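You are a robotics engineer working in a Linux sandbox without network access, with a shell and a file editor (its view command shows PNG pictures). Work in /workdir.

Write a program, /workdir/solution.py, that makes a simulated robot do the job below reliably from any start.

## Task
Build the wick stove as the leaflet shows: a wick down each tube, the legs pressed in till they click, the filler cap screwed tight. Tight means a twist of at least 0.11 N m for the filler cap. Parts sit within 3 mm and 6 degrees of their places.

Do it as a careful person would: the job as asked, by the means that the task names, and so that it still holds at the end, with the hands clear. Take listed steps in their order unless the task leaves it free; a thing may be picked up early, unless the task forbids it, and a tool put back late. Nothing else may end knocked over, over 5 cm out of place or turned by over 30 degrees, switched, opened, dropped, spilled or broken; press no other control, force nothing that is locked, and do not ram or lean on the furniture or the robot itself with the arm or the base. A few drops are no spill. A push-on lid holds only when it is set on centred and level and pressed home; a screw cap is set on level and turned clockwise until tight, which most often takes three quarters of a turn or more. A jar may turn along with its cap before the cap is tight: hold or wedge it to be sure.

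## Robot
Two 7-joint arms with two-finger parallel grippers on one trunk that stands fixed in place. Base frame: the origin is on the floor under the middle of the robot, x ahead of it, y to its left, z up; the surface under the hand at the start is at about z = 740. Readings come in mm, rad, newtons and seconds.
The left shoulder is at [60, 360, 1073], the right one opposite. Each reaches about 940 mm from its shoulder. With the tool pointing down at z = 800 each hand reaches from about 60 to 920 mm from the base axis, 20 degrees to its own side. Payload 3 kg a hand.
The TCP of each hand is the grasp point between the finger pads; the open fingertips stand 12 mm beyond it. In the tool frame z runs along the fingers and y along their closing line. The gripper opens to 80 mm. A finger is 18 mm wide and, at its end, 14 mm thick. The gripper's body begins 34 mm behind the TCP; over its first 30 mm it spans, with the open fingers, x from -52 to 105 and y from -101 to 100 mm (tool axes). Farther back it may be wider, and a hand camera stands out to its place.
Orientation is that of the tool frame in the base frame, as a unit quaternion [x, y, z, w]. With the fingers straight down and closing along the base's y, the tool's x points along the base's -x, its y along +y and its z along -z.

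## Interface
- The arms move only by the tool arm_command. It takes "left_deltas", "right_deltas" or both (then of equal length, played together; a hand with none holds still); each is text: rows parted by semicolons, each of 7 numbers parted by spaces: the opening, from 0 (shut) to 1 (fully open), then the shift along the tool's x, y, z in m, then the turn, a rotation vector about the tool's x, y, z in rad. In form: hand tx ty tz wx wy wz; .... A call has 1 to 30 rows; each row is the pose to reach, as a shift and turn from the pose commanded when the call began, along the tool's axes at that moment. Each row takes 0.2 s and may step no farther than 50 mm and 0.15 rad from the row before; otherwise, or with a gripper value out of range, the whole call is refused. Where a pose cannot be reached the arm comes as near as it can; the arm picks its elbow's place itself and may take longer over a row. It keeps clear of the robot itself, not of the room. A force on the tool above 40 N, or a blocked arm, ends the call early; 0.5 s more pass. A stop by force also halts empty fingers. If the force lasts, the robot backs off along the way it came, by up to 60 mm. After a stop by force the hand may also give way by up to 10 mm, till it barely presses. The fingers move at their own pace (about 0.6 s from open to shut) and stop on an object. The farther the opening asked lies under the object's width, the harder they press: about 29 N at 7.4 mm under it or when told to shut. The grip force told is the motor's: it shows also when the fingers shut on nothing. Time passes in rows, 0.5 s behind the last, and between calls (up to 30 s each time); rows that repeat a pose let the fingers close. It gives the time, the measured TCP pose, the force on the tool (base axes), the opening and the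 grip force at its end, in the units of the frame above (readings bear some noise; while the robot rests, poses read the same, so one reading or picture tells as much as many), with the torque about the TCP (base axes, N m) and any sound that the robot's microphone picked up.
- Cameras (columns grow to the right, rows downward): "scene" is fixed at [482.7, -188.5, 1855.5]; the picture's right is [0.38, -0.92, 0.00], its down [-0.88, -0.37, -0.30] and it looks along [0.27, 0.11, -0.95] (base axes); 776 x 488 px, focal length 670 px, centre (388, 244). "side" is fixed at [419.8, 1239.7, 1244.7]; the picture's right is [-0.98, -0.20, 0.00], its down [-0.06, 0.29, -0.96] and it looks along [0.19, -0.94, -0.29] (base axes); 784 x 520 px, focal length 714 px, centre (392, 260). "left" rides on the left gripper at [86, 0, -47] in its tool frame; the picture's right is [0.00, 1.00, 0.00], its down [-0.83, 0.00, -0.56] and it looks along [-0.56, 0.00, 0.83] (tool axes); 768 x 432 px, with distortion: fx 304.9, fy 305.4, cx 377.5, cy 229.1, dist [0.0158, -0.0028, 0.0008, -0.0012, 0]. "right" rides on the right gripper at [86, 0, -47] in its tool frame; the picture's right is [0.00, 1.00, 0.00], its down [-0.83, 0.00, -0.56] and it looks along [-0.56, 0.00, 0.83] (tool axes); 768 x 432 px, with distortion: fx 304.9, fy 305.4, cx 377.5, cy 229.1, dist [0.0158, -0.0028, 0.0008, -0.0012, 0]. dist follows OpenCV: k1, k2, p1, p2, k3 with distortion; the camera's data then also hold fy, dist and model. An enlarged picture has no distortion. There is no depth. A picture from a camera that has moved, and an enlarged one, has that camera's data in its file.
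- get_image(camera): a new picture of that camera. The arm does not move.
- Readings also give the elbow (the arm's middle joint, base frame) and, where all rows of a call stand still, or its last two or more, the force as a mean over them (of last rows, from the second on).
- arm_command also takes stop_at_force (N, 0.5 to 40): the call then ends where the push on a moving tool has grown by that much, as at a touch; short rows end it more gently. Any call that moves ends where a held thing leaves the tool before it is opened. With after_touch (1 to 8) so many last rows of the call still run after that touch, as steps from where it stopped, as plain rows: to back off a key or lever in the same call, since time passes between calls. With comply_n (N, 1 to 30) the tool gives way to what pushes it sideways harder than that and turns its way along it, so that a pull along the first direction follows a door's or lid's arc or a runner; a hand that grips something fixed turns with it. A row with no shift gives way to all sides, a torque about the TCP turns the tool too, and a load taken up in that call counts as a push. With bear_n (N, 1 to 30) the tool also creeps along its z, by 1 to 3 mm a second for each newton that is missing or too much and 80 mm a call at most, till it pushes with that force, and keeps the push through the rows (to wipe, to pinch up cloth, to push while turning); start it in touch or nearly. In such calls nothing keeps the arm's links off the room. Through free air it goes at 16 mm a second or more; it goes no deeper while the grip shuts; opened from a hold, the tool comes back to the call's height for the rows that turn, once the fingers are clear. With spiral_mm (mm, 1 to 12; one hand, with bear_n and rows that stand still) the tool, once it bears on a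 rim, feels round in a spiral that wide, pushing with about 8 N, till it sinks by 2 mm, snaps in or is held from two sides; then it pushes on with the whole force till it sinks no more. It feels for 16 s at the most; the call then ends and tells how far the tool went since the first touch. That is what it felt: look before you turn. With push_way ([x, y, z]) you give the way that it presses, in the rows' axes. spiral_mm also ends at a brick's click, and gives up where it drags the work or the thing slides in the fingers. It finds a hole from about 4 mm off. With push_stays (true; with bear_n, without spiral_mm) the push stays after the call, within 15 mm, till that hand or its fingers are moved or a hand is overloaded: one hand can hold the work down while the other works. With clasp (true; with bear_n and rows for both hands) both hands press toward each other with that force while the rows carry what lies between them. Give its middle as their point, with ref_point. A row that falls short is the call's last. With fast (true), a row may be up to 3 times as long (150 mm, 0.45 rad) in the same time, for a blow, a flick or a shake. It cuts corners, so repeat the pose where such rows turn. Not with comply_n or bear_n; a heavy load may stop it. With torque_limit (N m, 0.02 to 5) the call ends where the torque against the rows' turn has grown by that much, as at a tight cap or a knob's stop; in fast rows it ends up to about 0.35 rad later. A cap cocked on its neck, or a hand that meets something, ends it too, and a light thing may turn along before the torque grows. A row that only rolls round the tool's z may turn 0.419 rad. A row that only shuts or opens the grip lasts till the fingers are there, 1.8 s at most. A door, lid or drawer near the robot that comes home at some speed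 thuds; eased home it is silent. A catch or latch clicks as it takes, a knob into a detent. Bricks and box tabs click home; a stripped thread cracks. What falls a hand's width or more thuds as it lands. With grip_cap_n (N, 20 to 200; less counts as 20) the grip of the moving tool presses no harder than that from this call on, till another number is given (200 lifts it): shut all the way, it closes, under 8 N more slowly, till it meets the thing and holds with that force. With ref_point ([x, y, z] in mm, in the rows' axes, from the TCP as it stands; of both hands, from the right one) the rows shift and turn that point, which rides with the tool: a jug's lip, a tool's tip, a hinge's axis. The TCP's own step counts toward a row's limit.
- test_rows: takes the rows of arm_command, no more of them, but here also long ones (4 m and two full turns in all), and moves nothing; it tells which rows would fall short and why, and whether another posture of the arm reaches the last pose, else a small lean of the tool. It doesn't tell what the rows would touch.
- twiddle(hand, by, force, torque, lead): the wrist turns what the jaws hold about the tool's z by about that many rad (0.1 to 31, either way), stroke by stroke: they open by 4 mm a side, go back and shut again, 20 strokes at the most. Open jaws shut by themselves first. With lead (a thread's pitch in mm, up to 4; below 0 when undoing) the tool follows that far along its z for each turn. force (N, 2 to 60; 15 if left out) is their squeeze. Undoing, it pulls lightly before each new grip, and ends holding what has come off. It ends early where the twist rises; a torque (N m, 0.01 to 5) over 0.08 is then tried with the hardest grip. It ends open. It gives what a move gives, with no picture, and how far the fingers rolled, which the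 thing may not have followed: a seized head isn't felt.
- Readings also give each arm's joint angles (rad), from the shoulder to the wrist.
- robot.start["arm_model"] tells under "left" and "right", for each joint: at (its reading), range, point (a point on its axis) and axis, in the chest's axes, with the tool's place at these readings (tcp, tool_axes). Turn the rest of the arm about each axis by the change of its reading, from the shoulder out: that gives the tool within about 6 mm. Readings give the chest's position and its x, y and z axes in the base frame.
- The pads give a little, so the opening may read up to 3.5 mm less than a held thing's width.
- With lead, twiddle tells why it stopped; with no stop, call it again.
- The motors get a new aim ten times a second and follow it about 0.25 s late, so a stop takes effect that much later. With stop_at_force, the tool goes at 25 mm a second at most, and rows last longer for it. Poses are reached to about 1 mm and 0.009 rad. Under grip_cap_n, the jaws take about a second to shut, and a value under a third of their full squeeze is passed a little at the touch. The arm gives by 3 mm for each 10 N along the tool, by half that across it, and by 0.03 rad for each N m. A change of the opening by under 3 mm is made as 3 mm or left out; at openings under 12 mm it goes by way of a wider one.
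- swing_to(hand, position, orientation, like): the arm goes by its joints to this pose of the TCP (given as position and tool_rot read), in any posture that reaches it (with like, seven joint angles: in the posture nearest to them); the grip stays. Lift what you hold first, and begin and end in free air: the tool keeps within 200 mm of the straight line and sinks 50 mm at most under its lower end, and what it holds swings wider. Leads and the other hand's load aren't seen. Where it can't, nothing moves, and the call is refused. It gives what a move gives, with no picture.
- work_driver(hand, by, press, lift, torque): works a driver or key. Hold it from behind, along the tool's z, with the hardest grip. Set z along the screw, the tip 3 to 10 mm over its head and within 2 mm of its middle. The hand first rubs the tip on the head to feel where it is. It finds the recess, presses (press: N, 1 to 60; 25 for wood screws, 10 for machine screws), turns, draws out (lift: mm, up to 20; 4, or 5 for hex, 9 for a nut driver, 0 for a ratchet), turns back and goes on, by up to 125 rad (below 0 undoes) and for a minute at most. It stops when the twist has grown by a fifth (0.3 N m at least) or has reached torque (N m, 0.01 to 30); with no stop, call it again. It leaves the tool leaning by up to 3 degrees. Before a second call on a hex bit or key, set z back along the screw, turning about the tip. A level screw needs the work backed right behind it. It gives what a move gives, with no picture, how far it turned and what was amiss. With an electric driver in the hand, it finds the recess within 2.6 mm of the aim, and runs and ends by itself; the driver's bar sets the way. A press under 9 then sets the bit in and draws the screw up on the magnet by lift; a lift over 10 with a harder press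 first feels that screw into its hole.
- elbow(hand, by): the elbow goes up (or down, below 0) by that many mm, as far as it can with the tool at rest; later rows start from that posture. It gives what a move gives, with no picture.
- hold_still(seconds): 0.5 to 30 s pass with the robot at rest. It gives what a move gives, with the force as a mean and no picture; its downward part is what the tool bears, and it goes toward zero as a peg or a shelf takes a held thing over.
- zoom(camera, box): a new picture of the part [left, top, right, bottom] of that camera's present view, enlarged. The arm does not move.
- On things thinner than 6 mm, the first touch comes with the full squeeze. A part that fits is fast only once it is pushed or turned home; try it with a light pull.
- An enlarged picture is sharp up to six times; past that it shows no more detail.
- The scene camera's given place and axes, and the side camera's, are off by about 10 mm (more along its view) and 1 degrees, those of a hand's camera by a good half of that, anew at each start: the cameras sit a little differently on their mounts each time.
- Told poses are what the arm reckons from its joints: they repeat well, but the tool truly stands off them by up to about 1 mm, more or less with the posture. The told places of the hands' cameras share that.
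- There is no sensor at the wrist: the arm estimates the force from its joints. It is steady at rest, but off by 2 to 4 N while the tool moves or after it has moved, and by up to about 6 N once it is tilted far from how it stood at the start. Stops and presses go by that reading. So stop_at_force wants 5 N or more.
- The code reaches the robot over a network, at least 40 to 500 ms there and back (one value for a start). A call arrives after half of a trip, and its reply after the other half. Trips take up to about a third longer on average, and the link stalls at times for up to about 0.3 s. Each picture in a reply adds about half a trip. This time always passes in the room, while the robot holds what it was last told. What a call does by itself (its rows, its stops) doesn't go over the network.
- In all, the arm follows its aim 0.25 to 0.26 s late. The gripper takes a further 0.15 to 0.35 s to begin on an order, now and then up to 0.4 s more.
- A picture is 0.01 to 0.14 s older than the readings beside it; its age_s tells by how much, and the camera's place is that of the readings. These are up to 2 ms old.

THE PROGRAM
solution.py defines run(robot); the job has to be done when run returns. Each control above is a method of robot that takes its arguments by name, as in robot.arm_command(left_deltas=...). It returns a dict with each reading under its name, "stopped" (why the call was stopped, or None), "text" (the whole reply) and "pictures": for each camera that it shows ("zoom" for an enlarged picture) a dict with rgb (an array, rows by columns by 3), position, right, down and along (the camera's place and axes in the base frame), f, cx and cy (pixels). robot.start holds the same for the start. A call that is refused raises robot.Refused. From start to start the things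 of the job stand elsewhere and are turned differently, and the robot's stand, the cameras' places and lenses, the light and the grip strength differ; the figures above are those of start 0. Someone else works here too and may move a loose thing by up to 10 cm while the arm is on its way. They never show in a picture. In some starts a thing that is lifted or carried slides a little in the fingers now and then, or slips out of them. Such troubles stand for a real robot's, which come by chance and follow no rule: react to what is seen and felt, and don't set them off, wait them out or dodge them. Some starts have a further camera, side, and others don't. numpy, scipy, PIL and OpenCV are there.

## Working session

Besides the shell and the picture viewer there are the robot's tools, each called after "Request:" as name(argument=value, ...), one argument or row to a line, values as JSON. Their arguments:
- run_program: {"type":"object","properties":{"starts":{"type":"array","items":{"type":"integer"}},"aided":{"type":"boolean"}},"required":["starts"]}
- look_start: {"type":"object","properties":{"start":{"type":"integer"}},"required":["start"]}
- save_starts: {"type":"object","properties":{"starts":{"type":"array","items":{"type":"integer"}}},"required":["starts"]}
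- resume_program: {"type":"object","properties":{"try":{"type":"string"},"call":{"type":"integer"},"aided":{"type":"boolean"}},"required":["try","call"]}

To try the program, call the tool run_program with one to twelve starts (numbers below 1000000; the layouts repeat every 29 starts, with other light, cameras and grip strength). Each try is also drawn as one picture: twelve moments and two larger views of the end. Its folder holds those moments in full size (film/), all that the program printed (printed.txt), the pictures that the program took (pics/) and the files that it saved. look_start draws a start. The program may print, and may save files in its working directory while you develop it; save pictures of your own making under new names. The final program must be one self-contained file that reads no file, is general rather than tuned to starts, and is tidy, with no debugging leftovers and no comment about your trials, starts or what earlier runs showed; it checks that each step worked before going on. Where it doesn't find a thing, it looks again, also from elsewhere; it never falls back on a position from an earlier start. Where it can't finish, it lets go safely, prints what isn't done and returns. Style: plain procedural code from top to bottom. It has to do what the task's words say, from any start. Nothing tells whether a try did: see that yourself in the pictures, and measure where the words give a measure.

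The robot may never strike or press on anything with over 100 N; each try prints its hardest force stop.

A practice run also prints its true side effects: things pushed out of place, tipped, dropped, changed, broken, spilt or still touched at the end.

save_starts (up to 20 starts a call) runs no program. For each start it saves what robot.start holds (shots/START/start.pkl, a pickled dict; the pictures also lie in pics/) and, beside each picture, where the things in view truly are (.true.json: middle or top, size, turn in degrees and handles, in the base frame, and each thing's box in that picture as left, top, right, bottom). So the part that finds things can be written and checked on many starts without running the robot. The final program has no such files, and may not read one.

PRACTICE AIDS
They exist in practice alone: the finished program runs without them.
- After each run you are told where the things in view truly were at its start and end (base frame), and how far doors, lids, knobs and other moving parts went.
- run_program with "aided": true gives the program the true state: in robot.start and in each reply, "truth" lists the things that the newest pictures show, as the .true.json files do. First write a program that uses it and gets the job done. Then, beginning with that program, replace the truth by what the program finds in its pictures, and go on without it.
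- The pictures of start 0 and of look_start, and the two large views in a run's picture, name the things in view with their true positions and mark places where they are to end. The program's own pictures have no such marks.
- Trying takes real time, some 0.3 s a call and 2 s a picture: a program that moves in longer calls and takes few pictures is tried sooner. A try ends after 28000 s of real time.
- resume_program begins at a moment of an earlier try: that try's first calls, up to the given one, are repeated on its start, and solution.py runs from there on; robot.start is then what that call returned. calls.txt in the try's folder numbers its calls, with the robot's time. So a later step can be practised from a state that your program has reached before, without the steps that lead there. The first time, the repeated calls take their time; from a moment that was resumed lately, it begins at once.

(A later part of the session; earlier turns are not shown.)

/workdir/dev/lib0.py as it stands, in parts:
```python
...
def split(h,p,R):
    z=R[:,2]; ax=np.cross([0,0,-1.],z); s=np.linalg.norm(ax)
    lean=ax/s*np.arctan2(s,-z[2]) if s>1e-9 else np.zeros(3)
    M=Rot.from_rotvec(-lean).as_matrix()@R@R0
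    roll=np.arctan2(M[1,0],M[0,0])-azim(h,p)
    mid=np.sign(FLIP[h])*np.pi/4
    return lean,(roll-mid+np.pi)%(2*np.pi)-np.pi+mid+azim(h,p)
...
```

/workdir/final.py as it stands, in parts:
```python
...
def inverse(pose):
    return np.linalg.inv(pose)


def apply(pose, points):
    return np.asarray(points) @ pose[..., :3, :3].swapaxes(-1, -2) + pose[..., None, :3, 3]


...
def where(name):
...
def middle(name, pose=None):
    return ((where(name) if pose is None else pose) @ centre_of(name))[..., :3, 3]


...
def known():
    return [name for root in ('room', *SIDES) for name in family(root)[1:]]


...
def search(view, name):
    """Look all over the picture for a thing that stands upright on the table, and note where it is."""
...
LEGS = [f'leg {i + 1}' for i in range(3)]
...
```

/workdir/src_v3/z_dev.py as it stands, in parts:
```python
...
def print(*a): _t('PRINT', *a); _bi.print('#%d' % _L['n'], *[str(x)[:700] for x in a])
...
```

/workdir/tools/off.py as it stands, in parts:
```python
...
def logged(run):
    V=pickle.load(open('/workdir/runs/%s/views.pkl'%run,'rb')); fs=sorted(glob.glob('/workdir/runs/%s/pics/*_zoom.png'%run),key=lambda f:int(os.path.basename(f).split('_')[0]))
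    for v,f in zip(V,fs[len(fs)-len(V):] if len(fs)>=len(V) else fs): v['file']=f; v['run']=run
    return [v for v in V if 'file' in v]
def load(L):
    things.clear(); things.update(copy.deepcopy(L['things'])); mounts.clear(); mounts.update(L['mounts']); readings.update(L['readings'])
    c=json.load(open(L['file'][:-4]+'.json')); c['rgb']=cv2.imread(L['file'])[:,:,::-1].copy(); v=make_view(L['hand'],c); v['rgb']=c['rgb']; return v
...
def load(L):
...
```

```bash
cd /workdir && cat > tmp/v.py <<'E'
exec(open('tools/off.py').read())
import re
R=[]
for f in sorted(glob.glob('runs/0[23][0-9]_start*/trace.txt')):
    L=open(f).read().split('\n')
    for a,b in zip(L,L[1:]):
        if 'slide_tank/grasp/feel' in a and 'set_jaws' in b:
            z=eval(re.search(r'\[.*?\]',a)[0])[2]; w=float(re.search(r' w (\S+)',b)[1])
            if z>840: R.append((z,w,f[5:8],'STOP' in a))
for r in sorted(R): print('%.1f:%.0f%s'%(r[0],r[1],'S'*r[3]),end=' ')
print()
L=[v for v in logged('037_start31') if v['n']==259][0]; load(L); T=where('left')
print({n:apply(inverse(T),[middle(n)])[0,:2].round().tolist() for n in known()if n not in LEGS}, T[:3,2])
E
python tmp/v.py
```

```text
848.4:47 849.1:48 849.3:47 849.4:48 849.5:47 849.5:47 849.5:48 849.5:48 849.6:47 849.7:48 849.8:48 849.9:47 849.9:48 849.9:48 850.0:47 850.0:47 850.0:47 850.0:48 850.0:48 850.0:48 850.0:48 850.0:48 850.1:47 850.1:48 850.1:48 850.1:48 850.2:47 850.2:47 850.3:47 850.3:47 850.3:48 850.3:48 850.3:48 850.3:48 850.4:0 850.4:5 850.4:48 850.4:48 850.4:48 850.5:47 850.6:47 850.6:47 850.6:47 850.6:48 850.6:48 850.6:48 850.6:48 850.7:48 850.8:47 850.8:47 850.8:48 850.9:48 851.0:47 851.0:48 851.0:48 851.0:48 851.0:48 851.1:47 851.1:48 851.1:48 851.1:48 851.2:47 851.2:48 851.3:47 851.3:47 851.3:47 851.3:47 851.3:47 851.3:47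 851.3:48 851.3:48 851.3:48 851.4:47 851.4:48 851.4:48 851.4:48 851.5:47 851.5:47 851.5:47 851.5:48 851.6:47 851.6:47 851.6:48 851.6:48 851.7:5 851.7:47 851.7:47 851.7:48 851.7:48 851.8:47 851.8:47 851.8:47 851.8:48 851.9:47 851.9:48 852.0:47 852.0:47 852.0:47 852.0:48 852.0:48 852.1:47 852.1:47 852.2:47 852.2:47 852.3:0 852.3:47 852.3:47 852.3:47 852.3:48 852.3:48 852.4:47 852.4:47 852.4:48 852.5:47 852.6:48 852.6:48 852.6:48 852.6:48 852.7:47 852.7:48 852.8:47 852.9:0 852.9:47 853.0:47 853.2:47 853.3:47 853.3:47 853.4:47 856.8:64S 
{'tank': [-131.0, -149.0], 'cap': [-35.0, -136.0], 'ring': [-316.0, -445.0], 'large sleeve': [-131.0, 144.0], 'leg block': [-77.0, -357.0], 'wick block': [72.0, 6.0], 'wick 2': [81.0, -38.0], 'wick 3': [53.0, 11.0], 'wick 4': [92.0, -0.0], 'wick 5': [64.0, 50.0], 'wick 6': [103.0, 38.0], 'small sleeve': [64.0, 308.0], 'wick 1': [-21.0, 0.0]} [-0.  0. -1.]
```

```bash
cd /workdir && cat build.sh && wc -l src/*.py && cat src/c_world.py src/d_arm.py
```

```text
cd /workdir; cat src/[a-y]_*.py > final.py; if [ "$1" = final ]; then cp final.py solution.py; else cat final.py src/z_dev.py $1 > solution.py; fi; python -m py_compile solution.py; wc -l final.py
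   95 src/a_geom.py
   89 src/b_model.py
  124 src/c_world.py
  178 src/d_arm.py
  316 src/e_sight.py
  161 src/f_look.py
  250 src/g_plan.py
  320 src/h_job.py
   68 src/z_dev.py
 1601 total


# ---------------------------------------------------------------- what is where

SIDES = {'left': 1, 'right': -1}
readings = {}  # the robot's newest readings
openings = {}  # hand: the opening asked of it
mounts = {}  # hand: how its camera sits off the place that the robot tells
casts = {}  # hand: the colour that its camera gives to grey
things = {}  # name: (holder, pose in the holder); a holder is 'room', 'nowhere', a hand or another thing
heard = set()  # holds 'snap' if there has been a click since a part was last lifted
aims = []  # the tool pose last aimed at
shunned = []  # the tool poses that led to trouble with the present part


class Trouble(Exception):
    """A step did not work."""


def kind(name):
    return name.rstrip(' 123456')


def where(name):
    if name in ('room', 'nowhere'):
        return np.eye(4)
    if name in SIDES:
        return frame(readings[name + '_position'], Rotation.from_quat(readings[name + '_tool_rot']).as_rotvec())
    holder, pose = things[name]
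    return where(holder) @ pose


def centre_of(name):
    return upright(z=SHAPES[kind(name)]['height'] / 2)


def middle(name, pose=None):
    return ((where(name) if pose is None else pose) @ centre_of(name))[..., :3, 3]


def ends(name):
    """A part's own axes, and the same turned end for end."""
    return centre_of(name) @ frame(turn=[(0, 0, 0), (np.pi, 0, 0)]) @ inverse(centre_of(name))


def note(name, pose, holder=None):
    holder = holder or things[name][0]
    things[name] = holder, inverse(where(holder)) @ frame(pose[:3, 3], turn_of(pose))


def lose(name):
    note(name, where(name), 'nowhere')


def held_by(holder):
    return [name for name in things if things[name][0] == holder]


def family(name):
    return [name] + [member for child in held_by(name) for member in family(child)]


def known():
    return [name for root in ('room', *SIDES) for name in family(root)[1:]]


def outline(name):
    return np.vstack([apply(where(member), SHAPES[kind(member)]['edges'][:, :3]) for member in family(name)])


def skin(name):
    """Points all over a part, about its middle, on which it can come to rest."""
    points = np.vstack([circle(x, y, z, outer)[:, :3] for x, y, _, outer, bottom, top in SHAPES[kind(name)]['solids']
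                        for z in np.linspace(bottom, top, 2 + int((top - bottom) / 14))])
    return apply(inverse(centre_of(name)), thinned(points, 400))


def cells(points):
    return np.round((points[..., :2] + (0, 1000)) / 2).clip(0, 999).astype(np.int32)


def height_map(skip=None, margin=0):
    """The top of whatever stands on the table, but for one thing, in cells of 2 mm and widened by margin."""
    heights = np.full((1000, 1000), TABLE, np.float32)
    for name in set(family('room')[1:]) - set(family(skip)):
        pose = where(name)
        pieces = [(apply(pose, bevel(x, y, top, outer, outer, top - bottom)[:, :3]), inner)
                  for x, y, inner, outer, bottom, top in SHAPES[kind(name)]['solids']]
        for points, inner in [(apply(pose, SHAPES[name]['edges'][:, :3]), 0)] if name.endswith('block') else pieces:
            layer = np.zeros_like(heights)
            cv2.fillConvexPoly(layer, cv2.convexHull(cells(points)), float(points[:, 2].max()))
            if inner and abs(pose[2, 2]) > 0.99:
                cv2.circle(layer, cells(points.mean(0)).tolist(), int(inner / 2), 0, -1)
            np.maximum(heights, layer, out=heights)
    return cv2.dilate(heights, cv2.getStructuringElement(cv2.MORPH_ELLIPSE, (margin + 1, margin + 1)))


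def clearance(heights, points):
    """How far each set of points could sink before it meets the height map."""
    spots = cells(points)
    return (points[..., 2] - heights[spots[..., 1], spots[..., 0]]).min(-1)


def gap_under(name):
    return clearance(height_map(name), apply(where(name) @ centre_of(name), skin(name)))


def box_points(x, y, z, spacing):
    return grid(*[np.linspace(low, high, 2 + int((high - low) / spacing)) for low, high in (x, y, z)])


def hand_points(opening):
    """Points that fill the fingers, the gripper's body, the camera and the flange, in the tool's axes."""
    half = opening / 2
    finger = np.vstack([box_points((-9, 9), (half, half + 14), (-8, 12), 6),
                        box_points((-10, 10), (half, half + 20), (-18, -9), 8),
                        box_points((-11, 11), (half, half + 27), (-34, -19), 10)])
    return np.vstack([finger, finger * (1, -1, 1),
                      box_points((-22, 22), (-101, 101), (-44, -34), 11),
                      box_points((-32, 32), (-101, 101), (-64, -54), 14),
                      box_points((-52, -20), (-25, 25), (-90, -47), 14),
                      box_points((40, 70), (-7, 7), (-95, -62), 14),
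                      box_points((80, 118), (-17, 17), (-78, -42), 12),
                      box_points((-55, 55), (-55, 55), (-200, -100), 30)])


# ---------------------------------------------------------------- reach

def shoulder(hand):
    return np.add(readings['chest position'], readings['arm_model'][hand]['point'][0])


def bearing(hand, position):
    way = np.subtract(position, shoulder(hand))
    return np.arctan2(way[..., 1], way[..., 0])


def arm_length(hands, poses):
    """How far out the nearest of these hands has to go to each pose."""
    return np.min([length(poses[..., :2, 3] - shoulder(hand)[:2]) for hand in hands], 0)


def nearer_hand(position):
    return min(SIDES, key=lambda hand: length(position - shoulder(hand)))


def other_hand(hand):
    return 'left' if hand == 'right' else 'right'


def tool_pose(position, heading, tilt):
    """Fingers down and camera toward heading; a tilt (degrees) swings the fingers forward and the camera up."""
    return upright(*position, heading) @ sloped(-tilt) @ np.diag([1, -1, -1, 1])


def facing(hand, position, tilt, swivel=0):
    """A tool pose with the camera away from the shoulder, or swivelled outward from there (degrees)."""
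    return tool_pose(position, bearing(hand, position) + SIDES[hand] * np.radians(swivel), tilt)


def lean_and_swivel(hand, pose):
    axis = np.cross(-UP, pose[..., :3, 2])
    lean = unit(axis) * np.arctan2(length(axis), -pose[..., 2, 2])[..., None]
    swivel = np.degrees(yaw_of(frame(turn=-lean) @ pose) - bearing(hand, pose[..., :3, 3])) * SIDES[hand]
    return lean, (swivel + 45) % 360 - 45


def outward(hand, pose):
    """How much of the tool's lean is straight away from the shoulder."""
    return (pose[..., :2, 2] * unit(pose[..., :2, 3] - shoulder(hand)[:2])).sum(-1)


def sideways(hand, pose):
    return length(pose[..., :2, 2]) - outward(hand, pose)


def wrist_bend(hand, pose):
    """About how far the wrist is bent (rad). While it is nearly straight, the arm steers the tool poorly."""
    way = pose[..., :3, 3] - shoulder(hand)
    return 0.002 * length(way[..., :2]) + 0.0018 * way[..., 2] - 1.6 * outward(hand, pose) - 0.13


def twist(hand):
    """How far the upper arm or the forearm is rolled (rad)."""
    return np.abs(readings[hand + '_joint angles'])[[2, 4]].max()


def easy(hand, pose):
    """Whether the arm takes this pose elbow up and with little twist; more is allowed after repeated trouble."""
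    (lean, swivel), limit = lean_and_swivel(hand, pose), 0.6 if len(shunned) > 1 else 0.3
    return (abs(swivel - 135) < 152) & (length(lean) < 0.66) & (sideways(hand, pose) < limit)


def overreach(hand, pose):
    flange = pose[..., :3, 3] - 207 * pose[..., :3, 2] - shoulder(hand)
    return np.hypot(length(np.cross(flange, pose[..., :3, 2])) - 88, (flange * pose[..., :3, 2]).sum(-1)) - 709


def within_reach(hand, pose, spare=0):
    """The same tool pose, drawn in toward the shoulder if it is too far out."""
    pose = pose.copy()
    for _ in range(5):
        excess = np.maximum(0, overreach(hand, pose) + spare)
        pose[..., :2, 3] -= unit(pose[..., :2, 3] - shoulder(hand)[:2]) * excess[..., None]
    return pose


# ---------------------------------------------------------------- moving

def command(robot, hand, poses, **options):
    """Take the tool through these poses. Give the reason if it was stopped."""
    rows = [(openings[hand] / 80, *step[:3, 3] / 1000, *turn_of(step)) for step in inverse(where(hand)) @ poses]
    text = ';'.join(' '.join(f'{value:.6f}' for value in row) for row in rows)
    take_note(hand, robot.arm_command(**{hand + '_deltas': text}, **options))
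    return readings['stopped']


def take_note(hand, reply):
    readings.update(reply)
    if 'snap' in reply['text']:
        heard.add('snap')
    for name in held_by(hand):
        if readings[hand + '_width'] < 1.5 or 'left the tool' in reply['text']:
            lose(name)
            raise Trouble(f'the {name} slipped out of the {hand} hand')


def path(hand, goal, stride):
    """Poses along a straight line, the wrist turning the way round that keeps it off its limit."""
    start = where(hand)
    (first_lean, first_swivel), (last_lean, last_swivel) = lean_and_swivel(hand, start), lean_and_swivel(hand, goal)
    swivels = np.radians(np.unwrap([first_swivel, last_swivel], discont=325, period=360)) * SIDES[hand]
    first = np.r_[start[:3, 3], first_lean, bearing(hand, start[:3, 3]) + swivels[0]]
    last = np.r_[goal[:3, 3], last_lean, bearing(hand, goal[:3, 3]) + swivels[1]]
    count = 1 + int(max(apart(start, goal) / stride, length((last - first)[3:]) / 0.125))
    return [within_reach(hand, frame(step[:3], step[3:6]) @ tool_pose((0, 0, 0), step[6], 0))
            for step in np.linspace(first, last, count + 1)[1:]]


def move(robot, hand, goal, stride=35):
    poses = path(hand, goal, stride)
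    stopped = command(robot, hand, poses[:22])
    if stopped or apart(where(hand), poses[:22][-1]) > 6 or angle_between(where(hand), poses[:22][-1]) > 0.06:
        raise Trouble(f'the {hand} arm did not get there: {stopped or "out of its reach"}')
    if len(poses) > 22:
        move(robot, hand, goal, stride)


def feel(robot, hand, goal, force=7):
    """Go down slowly, stop at a touch, and leave no push behind."""
    stopped = command(robot, hand, path(hand, goal, max(3, apart(where(hand), goal) / 28)), stop_at_force=force)
    short = where(hand)[2, 3] - goal[2, 3]
    if short > 2 and not stopped:
        command(robot, hand, [raised(where(hand), short)])


def set_jaws(robot, hand, opening, force=200):
    openings[hand] = opening
    command(robot, hand, [where(hand)] * 2, grip_cap_n=force)
    return readings[hand + '_width']


def aloft(hand, pose):
    """The same tool pose, raised until the hand and its load pass over everything on the table."""
    load = [apply(inverse(where(hand)), outline(name)) for name in held_by(hand)]
    lowest = apply(pose, np.vstack([hand_points(80), *load]))[:, 2].min()
    highest = max([TABLE + 137] + [outline(name)[:, 2].max() for name in held_by('room') + ['tank']])
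    return raised(pose, max(0, highest + (60 if held_by('nowhere') else 25) - lowest))


def rise(robot, hand):
    if apart(where(hand), aloft(hand, where(hand))) > 2:
        move(robot, hand, aloft(hand, where(hand)), 20)


def park(robot, hand):
    """Take the hand aside, and there bring the arm back into its plain posture if it has drifted from that."""
    rest = facing(hand, (600, 20 + 400 * SIDES[hand], TABLE + 320), 20, 20)
    rest = raised(aloft(hand, rest), 60) if held_by(hand) else rest
    if apart(where(hand), rest) > 10:
        rise(robot, hand)
        move(robot, hand, rest)
    pose = dict(position=rest[:3, 3].tolist(), orientation=Rotation.from_rotvec(turn_of(rest)).as_quat().tolist())
    for _ in range(4):
        if twist(hand) > 0.7:
            with suppress(robot.Refused):
                take_note(hand, robot.swing_to(hand=hand, like=[0, -0.1, 0, 2.3, 0, 0.6, -2.8], **pose))


def travel(robot, hand, goal, opening=None):
    """Go up, across and down to the goal."""
    rise(robot, hand)
    if twist(hand) > 1.3 and easy(hand, where(hand)) and apart(aloft(hand, goal), where(hand)) > 60:
        park(robot, hand)
    openings[hand] = opening or openings[hand]
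    if apart(goal, aloft(hand, goal)) > 2:
        move(robot, hand, aloft(hand, goal))
    move(robot, hand, goal)


def make_way(robot, hand):
    park(robot, other_hand(hand))
```

```bash
cd /workdir && cat src/g_plan.py
```

```text
# ---------------------------------------------------------------- choosing grips and places

def grips_across(radius, heights, tilts):
    """Grips on a round part. Those from its side keep the fingertips within it, as it may lie on the table."""
    grips = []
    for height in heights:
        for tilt in tilts:
            depth = 12 * abs(np.sin(np.radians(tilt))) + 9 * abs(np.cos(np.radians(tilt)))
            back = max(0, depth - radius - 0.7) * -np.sign(tilt) if abs(abs(tilt) - 90) < 25 else 0
            grips.append(tool_pose((back, 0, height), 0, tilt))
    return grips


WICKS = [f'wick {i + 1}' for i in range(6)]
LEGS = [f'leg {i + 1}' for i in range(3)]
SLEEVES = ['small sleeve', 'large sleeve']
# The sleeves stand loose, so they are checked again once the legs have clicked, and after any trouble.
ORDER = ['cap', *WICKS, *SLEEVES, *LEGS, *SLEEVES, 'ring']
ALL_ROUND = upright(yaw=np.radians(range(0, 360, 10)))
# width: what the jaws read on it. opening: how wide they come to it. seats: where it ends on the tank.
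# above: how far over its seat it is let go. entry: how far it goes in till there. slack: how much higher it may stop.
# grips: tool poses on it, the best first. low_grips: those that leave its top free for the other hand.
PARTS = {
    'cap': dict(
        width=31, opening=46, seats=[upright(97, 0, 71.7)], above=5.6, entry=9, slack=2.5,
        grips=grips_across(16, [14], [0]) + grips_across(16, [17], (15, 30)) + grips_across(16, [24], (0, 15, 30))
        + [tool_pose((back, 0, 11), 0, tilt) for back in (2, 8) for tilt in (-90, -75, -105, 90, 105)],
        low_grips=grips_across(16, (6, -2), (180, 195, 210))),
    'wick': dict(
        width=7, opening=22, seats=[upright(x, y, 50) for x, y in TUBES], above=25, entry=21, slack=10,
        grips=grips_across(4, [50], (20, 10, 30, 0)) + grips_across(4, (50, 32), (-90, -60, 60)),
        low_grips=grips_across(4, [12], (-90, -105, -120, -150))),
    'small sleeve': dict(
        width=55, opening=72, seats=[upright(z=95)], above=0, entry=18, slack=3,
        grips=grips_across(28, [50], (20, 10, 30, 0, -90, -75, -105, -60, 90, 60)),
        low_grips=grips_across(28, [14], (-90, -105, -120, -150, 180))),
    'large sleeve': dict(
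        width=4, opening=15, seats=[upright(z=95)], above=0, entry=18, slack=3,
        grips=[tool_pose((0, y, 64), 0, tilt) for tilt in (20, 30, 36, 0) for y in (-55.3, 55.3)],
        low_grips=[]),
    'leg': dict(
        width=11, opening=26, seats=[upright(x, y, 50.5) for x, y in SOCKETS], above=0, entry=20, slack=10,
        grips=grips_across(5.5, [100], (20, 10, 30)) + grips_across(5.5, (75, 105), (-90, -75, -60, -105))
        + grips_across(5.5, (60, 105, 15), (90, 70, 110)),
        low_grips=grips_across(5.5, (45, 15), (-90, -105, -120, -150, 180))),
    'ring': dict(
        width=5, opening=22, seats=[upright(z=168.3)], above=0, entry=14, slack=3,
        grips=[tool_pose((56, 0, 21), np.pi, tilt) for tilt in (10, 0, 20, 30)]
        + [tool_pose((56, 0, 21), 0, tilt) for tilt in (0, -15, 20)],
        low_grips=[tool_pose((56, 0, 16), heading, tilt) for tilt in (180, 195) for heading in (0, np.pi)]),
}
# The tank's handles: the boss in its middle, and the sockets for the legs.
BOSS = dict(width=47, opening=64, spots=[(0, 0, 110)], tilts=(0, 12, 25))
SOCKET = dict(width=21, opening=36, spots=[(x, y, 69) for x, y in SOCKETS], tilts=(0, 15, 30, -25))
BLOCKS = {'wick': ('wick block', WICK_HOLES), 'leg': ('leg block', LEG_HOLES)}


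def turns(name):
    """The turns about its own axis that leave a part looking the same."""
    return ALL_ROUND[::12] if name == 'ring' else ALL_ROUND


def alike(name):
    return combined(turns(name), ends(name)[:2 if kind(name) in ('wick', 'large sleeve') else 1])


def vacant(name, holder, places):
    others = [things[other][1] for other in held_by(holder) if kind(other) == kind(name) and other != name]
    return np.array([place for place in places if all(length((place - other)[:2, 3]) > 10 for other in others)])


def free_seats(name):
    return vacant(name, 'tank', PARTS[kind(name)]['seats'])


def free_holes(name):
    block, holes = BLOCKS[kind(name)]
    return block, vacant(name, block, [upright(x, y, 6) for x, y in holes])


def obstacle_maps(name):
    return height_map(name, 2), height_map(name, 12)


def pose_costs(hand, poses, maps, opening):
    """How awkward or cramped each tool pose is: infinite where it cannot be taken."""
    spare = -np.maximum(overreach(hand, poses), overreach(hand, raised(poses, 70)))
    tip, flange = (SIDES[hand] * (poses[:, 1, 3] - back * poses[:, 1, 2]) for back in (0, 207))
    costs = 0.3 * (20 - spare).clip(0) + 20 * sideways(hand, poses) + 60 * abs(poses[:, 2, 1])
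    costs += 0.02 * abs(lean_and_swivel(hand, poses)[1]) + 20 * (0.3 - abs(wrist_bend(hand, poses))).clip(0)
    for pose in shunned:
        costs += 30 * ((apart(pose, poses) < 20) & (angle_between(pose, poses) < 0.4))
    open_ = easy(hand, poses) & (spare > 2) & (wrist_bend(hand, poses) > -0.45)
    open_ &= (np.minimum(tip, flange) > -200) & (flange < np.maximum(tip + 10, 480))
    tight, roomy = (clearance(heights, apply(poses[open_], hand_points(opening))) for heights in maps)
    costs[open_] += np.where(tight > -2, 8 * (3 - tight).clip(0) + 0.5 * (10 - roomy).clip(0, 20), np.inf)
    return np.where(open_, costs, np.inf)


def grip_costs(hand, name, poses, grips, maps):
    """For each grip: the cost of the handiest of these poses of the part, and that pose."""
    costs = np.array([pose_costs(hand, poses @ grip, maps, PARTS[kind(name)]['opening']) for grip in grips])
    return costs.min(1), poses[costs.argmin(1)]


def table_spots(name, slopes, next_grips=()):
    """Free places for a part at these slopes that leave room for its next grips: on each side, the handiest few."""
    spots, attitudes = grid(range(600, 841, 30), range(-420, 421, 30), TABLE), combined(ALL_ROUND[::2], sloped(slopes))
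    spots = spots[np.argsort(np.max([length(spots - shoulder(hand)) for hand in SIDES], 0))]
    places = combined(frame(spots), raised(attitudes, -apply(attitudes, skin(name))[..., 2].min(1)))
    shadows = apply(places, skin(name)) * (1, 1, 0) + TABLE * UP
    places, maps = places[clearance(height_map(name, 24), shadows) > -1] @ inverse(centre_of(name)), obstacle_maps(name)
    for grip in next_grips:
        places = places[np.min([pose_costs(hand, places @ turn @ grip, maps, PARTS[kind(name)]['opening'])
                                for hand in SIDES for turn in ALL_ROUND[::18]], 0) < 50]
    return np.vstack([places[places[:, 1, 3] * side > 0][:100] for side in (1, -1)])


def destinations(name):
    """Holders and places for a part, the best first: its seats, standing elsewhere, or lying in the open.

    A cap cannot be passed from hand to hand while held from the side, so it is laid down to topple onto its top.
    """
    yield 'tank', combined(raised(free_seats(name), PARTS[kind(name)]['above']), alike(name))
    if kind(name) in BLOCKS:
        block, holes = free_holes(name)
        yield block, combined(holes, alike(name))
    else:
        yield 'room', table_spots(name, [0])
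    if name == 'cap':
        yield 'room', table_spots(name, (-122, 120))
    else:
        yield 'room', table_spots(name, (-90, 90), PARTS[kind(name)]['low_grips'][:1])


def plan(name):
    """Choose a hand and a grip that suit both where the part is and where it goes next, and note its pose to match.

    Give these, the grip for the other hand if that has to take the part over, and the holder and places that suit.
    """
    part, maps = PARTS[kind(name)], obstacle_maps(name)
    grips, low = part['grips'] + part['low_grips'], len(part['grips'])
    taking = {hand: grip_costs(hand, name, where(name) @ alike(name), grips, maps) for hand in SIDES}
    for holder, places in destinations(name):
        options = []
        setting = {hand: grip_costs(hand, name, where(holder) @ places, grips, maps)[0] for hand in SIDES}
        for hand in SIDES:
            for i, cost in enumerate(taking[hand][0] + max(0, -middle(name)[1] * SIDES[hand] / 15)):
                options.append((cost + i + setting[hand][i], hand, i, i))
                if i >= low:
                    options += [(cost + i + 50 + j + setting[other_hand(hand)][j], hand, i, j) for j in range(low)]
        if options and min(options)[0] < np.inf:
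            _, hand, i, j = min(options)
            note(name, taking[hand][1][i])
            return hand, grips[i], None if i == j else grips[j], holder, places
    return None


def ways_out(name):
    """Shifts by which a cramped part could slide into the open, the best first. A lying one goes lengthwise."""
    part, axis, heights, maps = PARTS[kind(name)], where(name)[:3, 2], height_map(name), obstacle_maps(name)
    points = apply(where(name) @ centre_of(name), skin(name))
    turns_off = upright(yaw=np.radians([0, 8, -8, 180, 188, 172])) if abs(axis[2]) < 0.9 else ALL_ROUND[::3]
    shifts = (turns_off[:, :3, :3] @ unit(axis * (1, 1, 0) + (1e-3, 0, 0)))[:, None] * np.arange(0, 121, 15)[:, None]
    gaps, x, y = clearance(heights, points + shifts[..., None, :]), *cells(points + shifts[..., None, :]).T
    distances = 2 * cv2.distanceTransform(np.uint8(heights < points[:, 2].min() + 4), cv2.DIST_L2, 5)
    worth = distances[y, x].clip(0, 50).mean(0).T - 0.05 * length(shifts) - 0.6 * gaps.clip(0) / (1 + len(shunned))
    tools = where(name) @ combined(alike(name), part['grips'] + part['low_grips'])
    worth -= [[min(60, *(pose_costs(hand, frame(shift) @ tools, maps, part['opening']).min() for hand in SIDES)) / 2
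               for shift in row] for row in shifts]
    middles = middle(name) + shifts
    worth -= 0.5 * ((570 - middles[..., 0]).clip(0) + (length(middles[..., :2]) - 830).clip(0))
    open_ = (gaps > min(0, gaps[0, 0]) - 2).cumprod(1) * (worth > worth[0, 0]) > 0
    return shifts[open_][np.argsort(-worth[open_])]


def plan_drag(name, shift):
    """How the shut fingertips make a part go this shift: pushing it from behind, or else pressing on its top.

    Give the hand, the tool pose in which they touch down, and their shifts from there.
    """
    track, maps = upright(*middle(name), np.arctan2(shift[1], shift[0])), obstacle_maps(name)
    points = apply(inverse(track) @ where(name) @ centre_of(name), skin(name))
    (rear, side, bottom), top = points.min(0), points[:, 2].max()
    tools = combined(ALL_ROUND[::3], [tool_pose((0, 0, 0), 0, tilt) @ upright(z=-12) for tilt in (0, 15, 30, -15)])
    methods = [(grid(rear - 18, np.linspace(-8, 8, 7), level + 3), np.linspace(UP, UP + shift + 7 * unit(shift), 25))
               for level in np.arange(bottom, points[points[:, 0] < rear + 8, 2].min() + 1, 4)]
    lengthwise, across = np.outer((rear, side) if abs(where(name)[2, 2]) > 0.9 else (0.8 * rear, 0), (0, 1, -1))
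    methods += [(grid(lengthwise, across, top), np.linspace(0, shift, 25) - 2.5 * UP)]
    for spots, shifts in methods:
        poses = combined(track @ frame(spots), tools)
        costs = np.repeat(length(spots[:, :2]), len(tools)) + 20 * abs(np.sin(2 * yaw_of(inverse(track) @ poses)))
        costs = {hand: costs + np.mean([pose_costs(hand, step @ poses, maps, 0) for step in frame(shifts[::8])], 0)
                 for hand in SIDES}
        hand = min(SIDES, key=lambda side: costs[side].min())
        if costs[hand].min() < np.inf:
            return hand, poses[costs[hand].argmin()], shifts
    return None


def stretch(tanks):
    """For each of these poses of the tank: how far its boss or its farthest open seat lies beyond easy reach.

    The cap's seat counts as open while the cap is alone on the tank, since it may not be tight yet.
    """
    excess, fitted = [arm_length(SIDES, tanks) - 800], held_by('tank')
    for name in ORDER if fitted == ['cap'] else set(ORDER) - set(fitted):
        hands = [hand for hand in SIDES if hand == nearer_hand(middle(name))
                 or middle(name)[1] * SIDES[hand] > -150 and arm_length([hand], where(name)) < 780]
        handy = {'cap': 755, 'ring': 800, 'leg': 825}.get(kind(name), 830)
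        excess += [arm_length(hands, tanks @ seat) - handy for seat in free_seats(name)]
    return np.max(excess, 0)


def tank_spots():
    """The poses to which the tank can be slid without meeting anything, the best first."""
    here = where('tank')
    others = np.vstack([outline(name) for name in held_by('room')])[::2, :2]
    others = others[length(others - here[:2, 3]) > 121]
    spots = poses_around(here, 240, 10)
    spots = spots[spots[:, 0, 3] >= min(690, here[0, 3] - 1)]
    gaps = np.array([length(here[:2, 3] + share * (spots[:, None, :2, 3] - here[:2, 3]) - others).min(1) - 120
                     for share in np.linspace(0, 1, 9)])
    spots = combined(spots[gaps.min(0) >= min(20, gaps[0, 0] - 1)], ALL_ROUND)
    effort = length(spots[:, :2, 3] - here[:2, 3]) + 60 * length(spots[:, :2, 0] - here[:2, 0])
    if things['cap'][0] == 'room':
        effort += 10 * np.maximum(0, 180 - length(spots[:, :2, 3] - where('cap')[:2, 3]))
    return spots[np.argsort(20 * stretch(spots).clip(-8) + effort)]


def plan_slide(spot, handle):
    """A hand, a grip on this handle, and the poses through which these take the tank toward the spot.

    By a socket the tank is not turned, and only drawn part of the way.
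    """
    here, shares, maps = where('tank'), np.linspace(0, 1 if handle is BOSS else 0.5, 31), obstacle_maps(None)
    turn = yaw_of(inverse(here) @ spot) if handle is BOSS else 0
    track = frame(np.outer(shares, (spot - here)[:3, 3])) @ here @ upright(yaw=shares * turn)
    grips = combined(ALL_ROUND, [tool_pose((0, 0, tilt / 9), 0, tilt) for tilt in handle['tilts']])
    grips = combined(frame(handle['spots']), grips)
    poses, least, best = combined(track, grips), np.inf, None
    for hand in SIDES:
        steps = (easy(hand, poses) & (overreach(hand, poses) < -4)).reshape(len(track), -1).cumprod(0).sum(0)
        costs = pose_costs(hand, here @ grips, maps, handle['opening'])
        costs += np.where(steps > 4, 15 * grips[:, 2, 0] - steps, np.inf)
        if costs.min() < least:
            least, best = costs.min(), (hand, handle, grips[costs.argmin()], track[1:steps[costs.argmin()]])
    return best
```

```bash
cd /workdir && cat src/h_job.py
```

```text
# ---------------------------------------------------------------- handling parts

def grasp(robot, hand, name, grip, handle=None):
    """Close the fingers on a thing. Tell False, with nothing held, if it turns out to have been moved."""
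    part, stand = handle or PARTS[kind(name)], name if things[name][0] == 'room' else things[name][0]
    aims[:] = [where(name) @ grip]
    way = where(name)[:3, 2] * -np.sign(grip[2, 2]) if name == 'large sleeve' else UP
    back = frame(way * ((outline(name) - aims[0][:3, 3]) @ way + 24).max())
    make_way(robot, hand)
    travel(robot, hand, aloft(hand, back @ where(name) @ grip), part['opening'])
    if not look(robot, hand, stand):
        return False
    check_neighbours(robot, hand, stand)
    move(robot, hand, back @ where(name) @ grip, 15)
    if stand != 'tank' and not look(robot, hand, stand):
        return False
    feel(robot, hand, where(name) @ grip, 8)
    if apart(where(hand), where(name) @ grip) < 4 and abs(set_jaws(robot, hand, 0) - part['width']) < 2.5:
        return True
    set_jaws(robot, hand, part['opening'])
    move(robot, hand, back @ where(hand), 10)
    if name != 'tank':
        lose(name)
    raise Trouble(f'the fingers did not get hold of the {name}')


def drag(robot, name):
    """Slide a part that the fingers cannot get round into the open, with the shut fingertips."""
    choice = next(filter(None, (plan_drag(name, shift) for shift in ways_out(name)[:30])), None)
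    if not choice:
        raise Trouble(f'no hand gets at the {name}')
    hand, pose, shifts = choice
    aims[:] = [pose]
    make_way(robot, hand)
    travel(robot, hand, raised(pose, 30), 1)
    feel(robot, hand, raised(pose, -6), 6)
    note(name, frame(shifts[-1] - shifts[0]) @ where(name), 'nowhere')
    command(robot, hand, frame(shifts) @ where(hand), stop_at_force=20)
    rise(robot, hand)


def hand_over(robot, giver, name, grip):
    """Hold a part out to the other hand, which takes it with this grip."""
    taker, part = other_hand(giver), PARTS[kind(name)]
    tilt = -10 - np.degrees(np.arccos(-things[name][1][2, 2])) / 2.25
    travel(robot, giver, tool_pose((620, 0, TABLE + 400), SIDES[giver] * np.pi / 2, tilt))
    measure_held(robot, giver, name)
    goals, points = where(name) @ turns(name) @ grip, hand_points(part['opening'])
    gaps = [cdist(apply(where(giver), points), apply(goal, points)).min() for goal in goals]
    goal = goals[np.argmax(np.minimum(gaps, 20) - abs(lean_and_swivel(taker, goals)[1] - 220) / 30)]
    travel(robot, taker, goal @ upright(z=-130), part['opening'])
    move(robot, taker, goal @ upright(z=-50), 15)
    feel(robot, taker, goal)
    if apart(where(taker), goal) < 4 and abs(set_jaws(robot, taker, 0) - part['width']) < 2.5:
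        note(name, where(name), taker)
    idle = other_hand(things[name][0])
    set_jaws(robot, idle, part['opening'])
    move(robot, idle, where(idle) @ upright(z=-130), 15)
    park(robot, idle)
    if idle == taker:
        raise Trouble(f'the {taker} hand did not get hold of the {name}')


def pick(robot, name):
    """Lift a part. Give the hand that has it, and the holder and places that its grip suits."""
    for _ in range(6):
        choice = plan(name)
        if not choice:
            make_room(robot, name)
            raise Trouble(f'the {name} was too cramped to grip')
        hand, grip, next_grip, holder, places = choice
        if grasp(robot, hand, name, grip):
            note(name, where(name), hand)
            heard.clear()
            move(robot, hand, raised(where(hand), 30), 10)
            rise(robot, hand)
            if next_grip is not None:
                hand_over(robot, hand, name, next_grip)
            measure_held(robot, things[name][0], name)
            return things[name][0], holder, places
    raise Trouble(f'the {name} does not stay put')


def set_in(robot, hand, name, holder, places):
    """Lower the held part into the handiest of these places, trying a little to each side if it catches."""
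    part, misses = PARTS[kind(name)], 0
    for _ in range(8):
        goals = where(holder) @ places @ inverse(things[name][1])
        costs = pose_costs(hand, raised(goals, 2), obstacle_maps(name), part['opening'])
        if costs.min() == np.inf:
            raise Trouble(f'the place for the {name} is out of reach')
        best = np.argmin(costs - 10 * (angle_between(goals, where(hand)) < 0.08))
        aims[:] = [goals[best]]
        travel(robot, hand, raised(goals[best], part['entry'] + 35))
        if measure_held(robot, hand, name) and (holder == 'room' or look(robot, hand, holder)):
            nudge = upright(*polar(0.8 * np.sqrt(misses), 137.5 * misses))
            goal = nudge @ where(holder) @ places[best] @ inverse(things[name][1])
            move(robot, hand, raised(goal, part['entry'] + 8), 8)
            feel(robot, hand, raised(goal, -3))
            if where(hand)[2, 3] < goal[2, 3] + part['slack'] or 'snap' in heard or holder == 'room':
                return places[best]
            misses += 1
    raise Trouble(f'the {name} does not go in')


def let_go(robot, hand, name):
    set_jaws(robot, hand, PARTS[kind(name)]['opening'])
    rise(robot, hand)


def leave(robot, hand, name, holder, place):
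    """Let go of a part that has been set in. One set down leaning on the table has to be looked for again."""
    things[name] = 'nowhere' if holder == 'room' and place[2, 2] < 0.99 else holder, place
    if kind(name) == 'leg' and holder == 'tank':
        press(robot, hand)
    let_go(robot, hand, name)


def press(robot, hand):
    """Push the held leg down, harder each time, until it clicks."""
    for force in (15, 22, 30, 36):
        if 'snap' not in heard:
            feel(robot, hand, raised(where(hand), -0.7 * force), force)


def grasp_on_tank(robot, name, choices):
    """Take hold of a part on the tank. The choices, the best first, are grips and how far they must be free to roll."""
    for grips, sweep in choices * 4:
        poses, maps, opening = where(name) @ grips, obstacle_maps(name), PARTS[kind(name)]['width'] + 9
        rolls = upright(yaw=np.linspace(0, sweep, 5))
        costs = {hand: sum(pose_costs(hand, poses @ roll, maps, opening) for roll in rolls)
                 + apart(where(hand), poses) / 20 for hand in SIDES}
        hand = min(SIDES, key=lambda side: costs[side].min())
        if costs[hand].min() < np.inf and grasp(robot, hand, name, grips[costs[hand].argmin()]):
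            return hand, sweep
    raise Trouble(f'no hand gets at the {name} on the tank')


def click_leg(robot, name):
    """Press a leg that stands in its socket, unless it has clicked already. Tell whether it has clicked now."""
    if 'snap' not in heard:
        hand, _ = grasp_on_tank(robot, name, [(combined(ALL_ROUND, PARTS['leg']['grips'][:3]), 0)])
        press(robot, hand)
        let_go(robot, hand, name)
    return 'snap' in heard


def cap_grips(sweep):
    """Grips from which the fingers can roll by sweep without coming between the cap and the burner's rim."""
    headings = np.linspace(np.pi / 4, sweep - np.pi / 4, 7)
    return combined(ALL_ROUND[::18], tool_pose((0, 0, 19), headings, 0)), sweep


def screw_cap(robot):
    """Turn the cap clockwise, stroke by stroke. Tell whether it ends tight, with the strokes stalling at 0.18 N m.

    The grip is light, so that the pads slip on the tight cap before the tank turns along. The torque reading is noisy,
    so it takes three stalls in a row once the fingers have rolled farther than the thread is long, and twelve before.
    """
    things['cap'] = 'tank', raised(PARTS['cap']['seats'][0], PARTS['cap']['above'])
    hand, sweep = grasp_on_tank(robot, 'cap', [cap_grips(sweep) for sweep in (np.pi / 2, 0.9, 0.5)])
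    angles = np.linspace(0, sweep, 2 + int(sweep / 0.135))[1:]
    start, turned, stalls, lead = where(hand), 0, 0, 3 / (2 * np.pi)
    for _ in range(70):
        set_jaws(robot, hand, 0, 20)
        before = where(hand)
        stopped = command(robot, hand, raised(before, -angles * lead) @ upright(yaw=angles), torque_limit=0.18)
        turn = yaw_of(inverse(before) @ where(hand))
        turned, stalls = turned + turn, stalls + 1 if stopped and turn < 0.55 else 0
        tight = stalls >= (3 if turned * lead > PARTS['cap']['above'] + 1 else 12)
        set_jaws(robot, hand, 40)
        if tight or turned > 30:
            break
        move(robot, hand, raised(start, -min(2.5, turned * lead)))
    rise(robot, hand)
    return tight


def slide_tank(robot, spot):
    """Slide and turn the tank toward a spot. Tell False if no hand can."""
    slide = plan_slide(spot, BOSS)
    if not slide and apart(spot, where('tank')) > 30:
        slide = plan_slide(spot, SOCKET)
    if slide:
        hand, handle, grip, track = slide
        if grasp(robot, hand, 'tank', grip, handle):
            command(robot, hand, track @ grip)
            moved = where(hand) @ inverse(grip)
            note('tank', upright(*moved[:2, 3], TABLE, yaw_of(moved)))
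            set_jaws(robot, hand, handle['opening'])
            rise(robot, hand)
            look(robot, hand, 'tank')
    return bool(slide)


def bring_tank_near(robot):
    """Get every open seat within easy reach. The more there is on the tank, the less readily it is moved."""
    for _ in range(6):
        if stretch(where('tank')) < 10 + 3 * len(held_by('tank')):
            return
        spot = tank_spots()[0]
        if stretch(where('tank')) < stretch(spot) + 15 or not slide_tank(robot, spot):
            return


def make_room(robot, name):
    """Free a part that the fingers cannot get round: take the tank away from it, or else slide it into the open."""
    spots, distance = tank_spots(), length((middle(name) - middle('tank'))[:2])
    spots = spots[length(spots[:, :2, 3] - middle(name)[:2]) > distance + 50]
    if not (120 < distance < 175 and len(spots) and slide_tank(robot, spots[0])):
        drag(robot, name)
    lose(name)


# ---------------------------------------------------------------- the job

def survey(robot):
    """Find the tank, calibrate the cameras on it, and find whatever else is missing and may stand on the table."""
    find(robot, ['tank'])
    if 'tank' not in known():
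        raise Trouble('the tank is nowhere to be seen')
    for hand in SIDES:
        if hand not in mounts:
            calibrate(robot, hand)
    find(robot, [name for name in held_by('nowhere') if where(name)[2, 3] < TABLE + 2 and where(name)[2, 2] > 0.99])


def nearest(name, holder, places):
    places = combined(places, alike(name))
    poses = where(holder) @ places
    return places[np.argmin(length(middle(name, poses) - middle(name)) + angle_between(poses, where(name)))]


def recover(robot, name):
    """Find a part that is not where it was thought to be. It may have dropped into its seat or back into its block."""
    if things[name][0] != 'nowhere':
        raise Trouble(f'the {things[name][0]} is nowhere to be seen')
    seats = raised(nearest(name, 'tank', free_seats(name)), (0, 3, 6) if name == 'cap' else [0])
    if length(middle(name)[:2] - middle(name, where('tank') @ seats[0])[:2]) < 15 and sits(robot, name, seats):
        return
    homes = [('tank', free_seats(name))] + ([free_holes(name)] if kind(name) in BLOCKS else [])
    holes = np.vstack([where(holder) @ places for holder, places in homes])
    stances = combined(raised(np.eye(4), range(0, 45, 4)), combined(ALL_ROUND, sloped((1, *range(3, 50, 4)))))
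    find_fallen(robot, name, combined(holes, stances))
    for holder, places in homes:
        if off_place(name, holder, nearest(name, holder, places)) < 2.5:
            things[name] = holder, nearest(name, holder, places)


def fit_part(robot, name):
    """Take a part to its seat and make sure of it. Tell False if it could only be set down better for now."""
    if name not in known():
        recover(robot, name)
    if where(name)[2, 2] > 0.9:
        bring_tank_near(robot)
    if things[name][0] != 'tank':
        hand, holder, places = pick(robot, name)
        leave(robot, hand, name, holder, set_in(robot, hand, name, holder, places))
        if holder != 'tank':
            return False
    fast = screw_cap(robot) if name == 'cap' else name not in LEGS or click_leg(robot, name)
    if not (sits(robot, name, [nearest(name, 'tank', free_seats(name))]) and fast):
        raise Trouble(f'the {name} is not home')
    return True


def set_aside(robot, hand, name):
    """Put a held part down out of the way; failing that, lower it until it touches."""
    for holder, places in list(destinations(name))[1:]:
        try:
            if held_by(hand):
                leave(robot, hand, name, holder, set_in(robot, hand, name, holder, places))
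        except (Trouble, robot.Refused) as trouble:
            print(trouble)
    if held_by(hand):
        feel(robot, hand, raised(where(hand), TABLE - 3 - outline(name)[:, 2].min()))
        lose(name)
        let_go(robot, hand, name)


def free_hands(robot):
    for hand in SIDES:
        for name in held_by(hand):
            set_aside(robot, hand, name)
        if not openings[hand]:
            set_jaws(robot, hand, min(80, readings[hand + '_width'] + 12))
        rise(robot, hand)


def run(robot):
    for record in (mounts, casts, heard, aims, shunned):
        record.clear()
    readings.update(robot.start)
    openings.update(left=80, right=80)
    things.update({name: ('nowhere', upright(700, 0, TABLE)) for name in SHAPES if name not in BLOCKS})
    things.update({name: ('wick block', upright(x, y, 6)) for name, (x, y) in zip(WICKS, WICK_HOLES)})
    things.update({name: ('leg block', upright(x, y, 6)) for name, (x, y) in zip(LEGS, LEG_HOLES)})
    todo, tries = list(ORDER), dict.fromkeys(ORDER, 0)
    while todo and tries[todo[0]] < 12:
        tries[todo[0]] += 1
        try:
            free_hands(robot)
            survey(robot)
            if fit_part(robot, todo[0]):
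                tries[todo.pop(0)] = 0
                shunned.clear()
        except Exception as trouble:
            # Whatever went wrong, the step is begun afresh.
            print(trouble)
            shunned.extend(aims)
            todo = [name for name in ORDER if name in todo + SLEEVES]
    try:
        free_hands(robot)
        for hand in SIDES:
            park(robot, hand)
    except (Trouble, robot.Refused) as trouble:
        print(trouble)
    print('Not done: ' + ', '.join(dict.fromkeys(todo)) if todo else 'The stove is built.')
```

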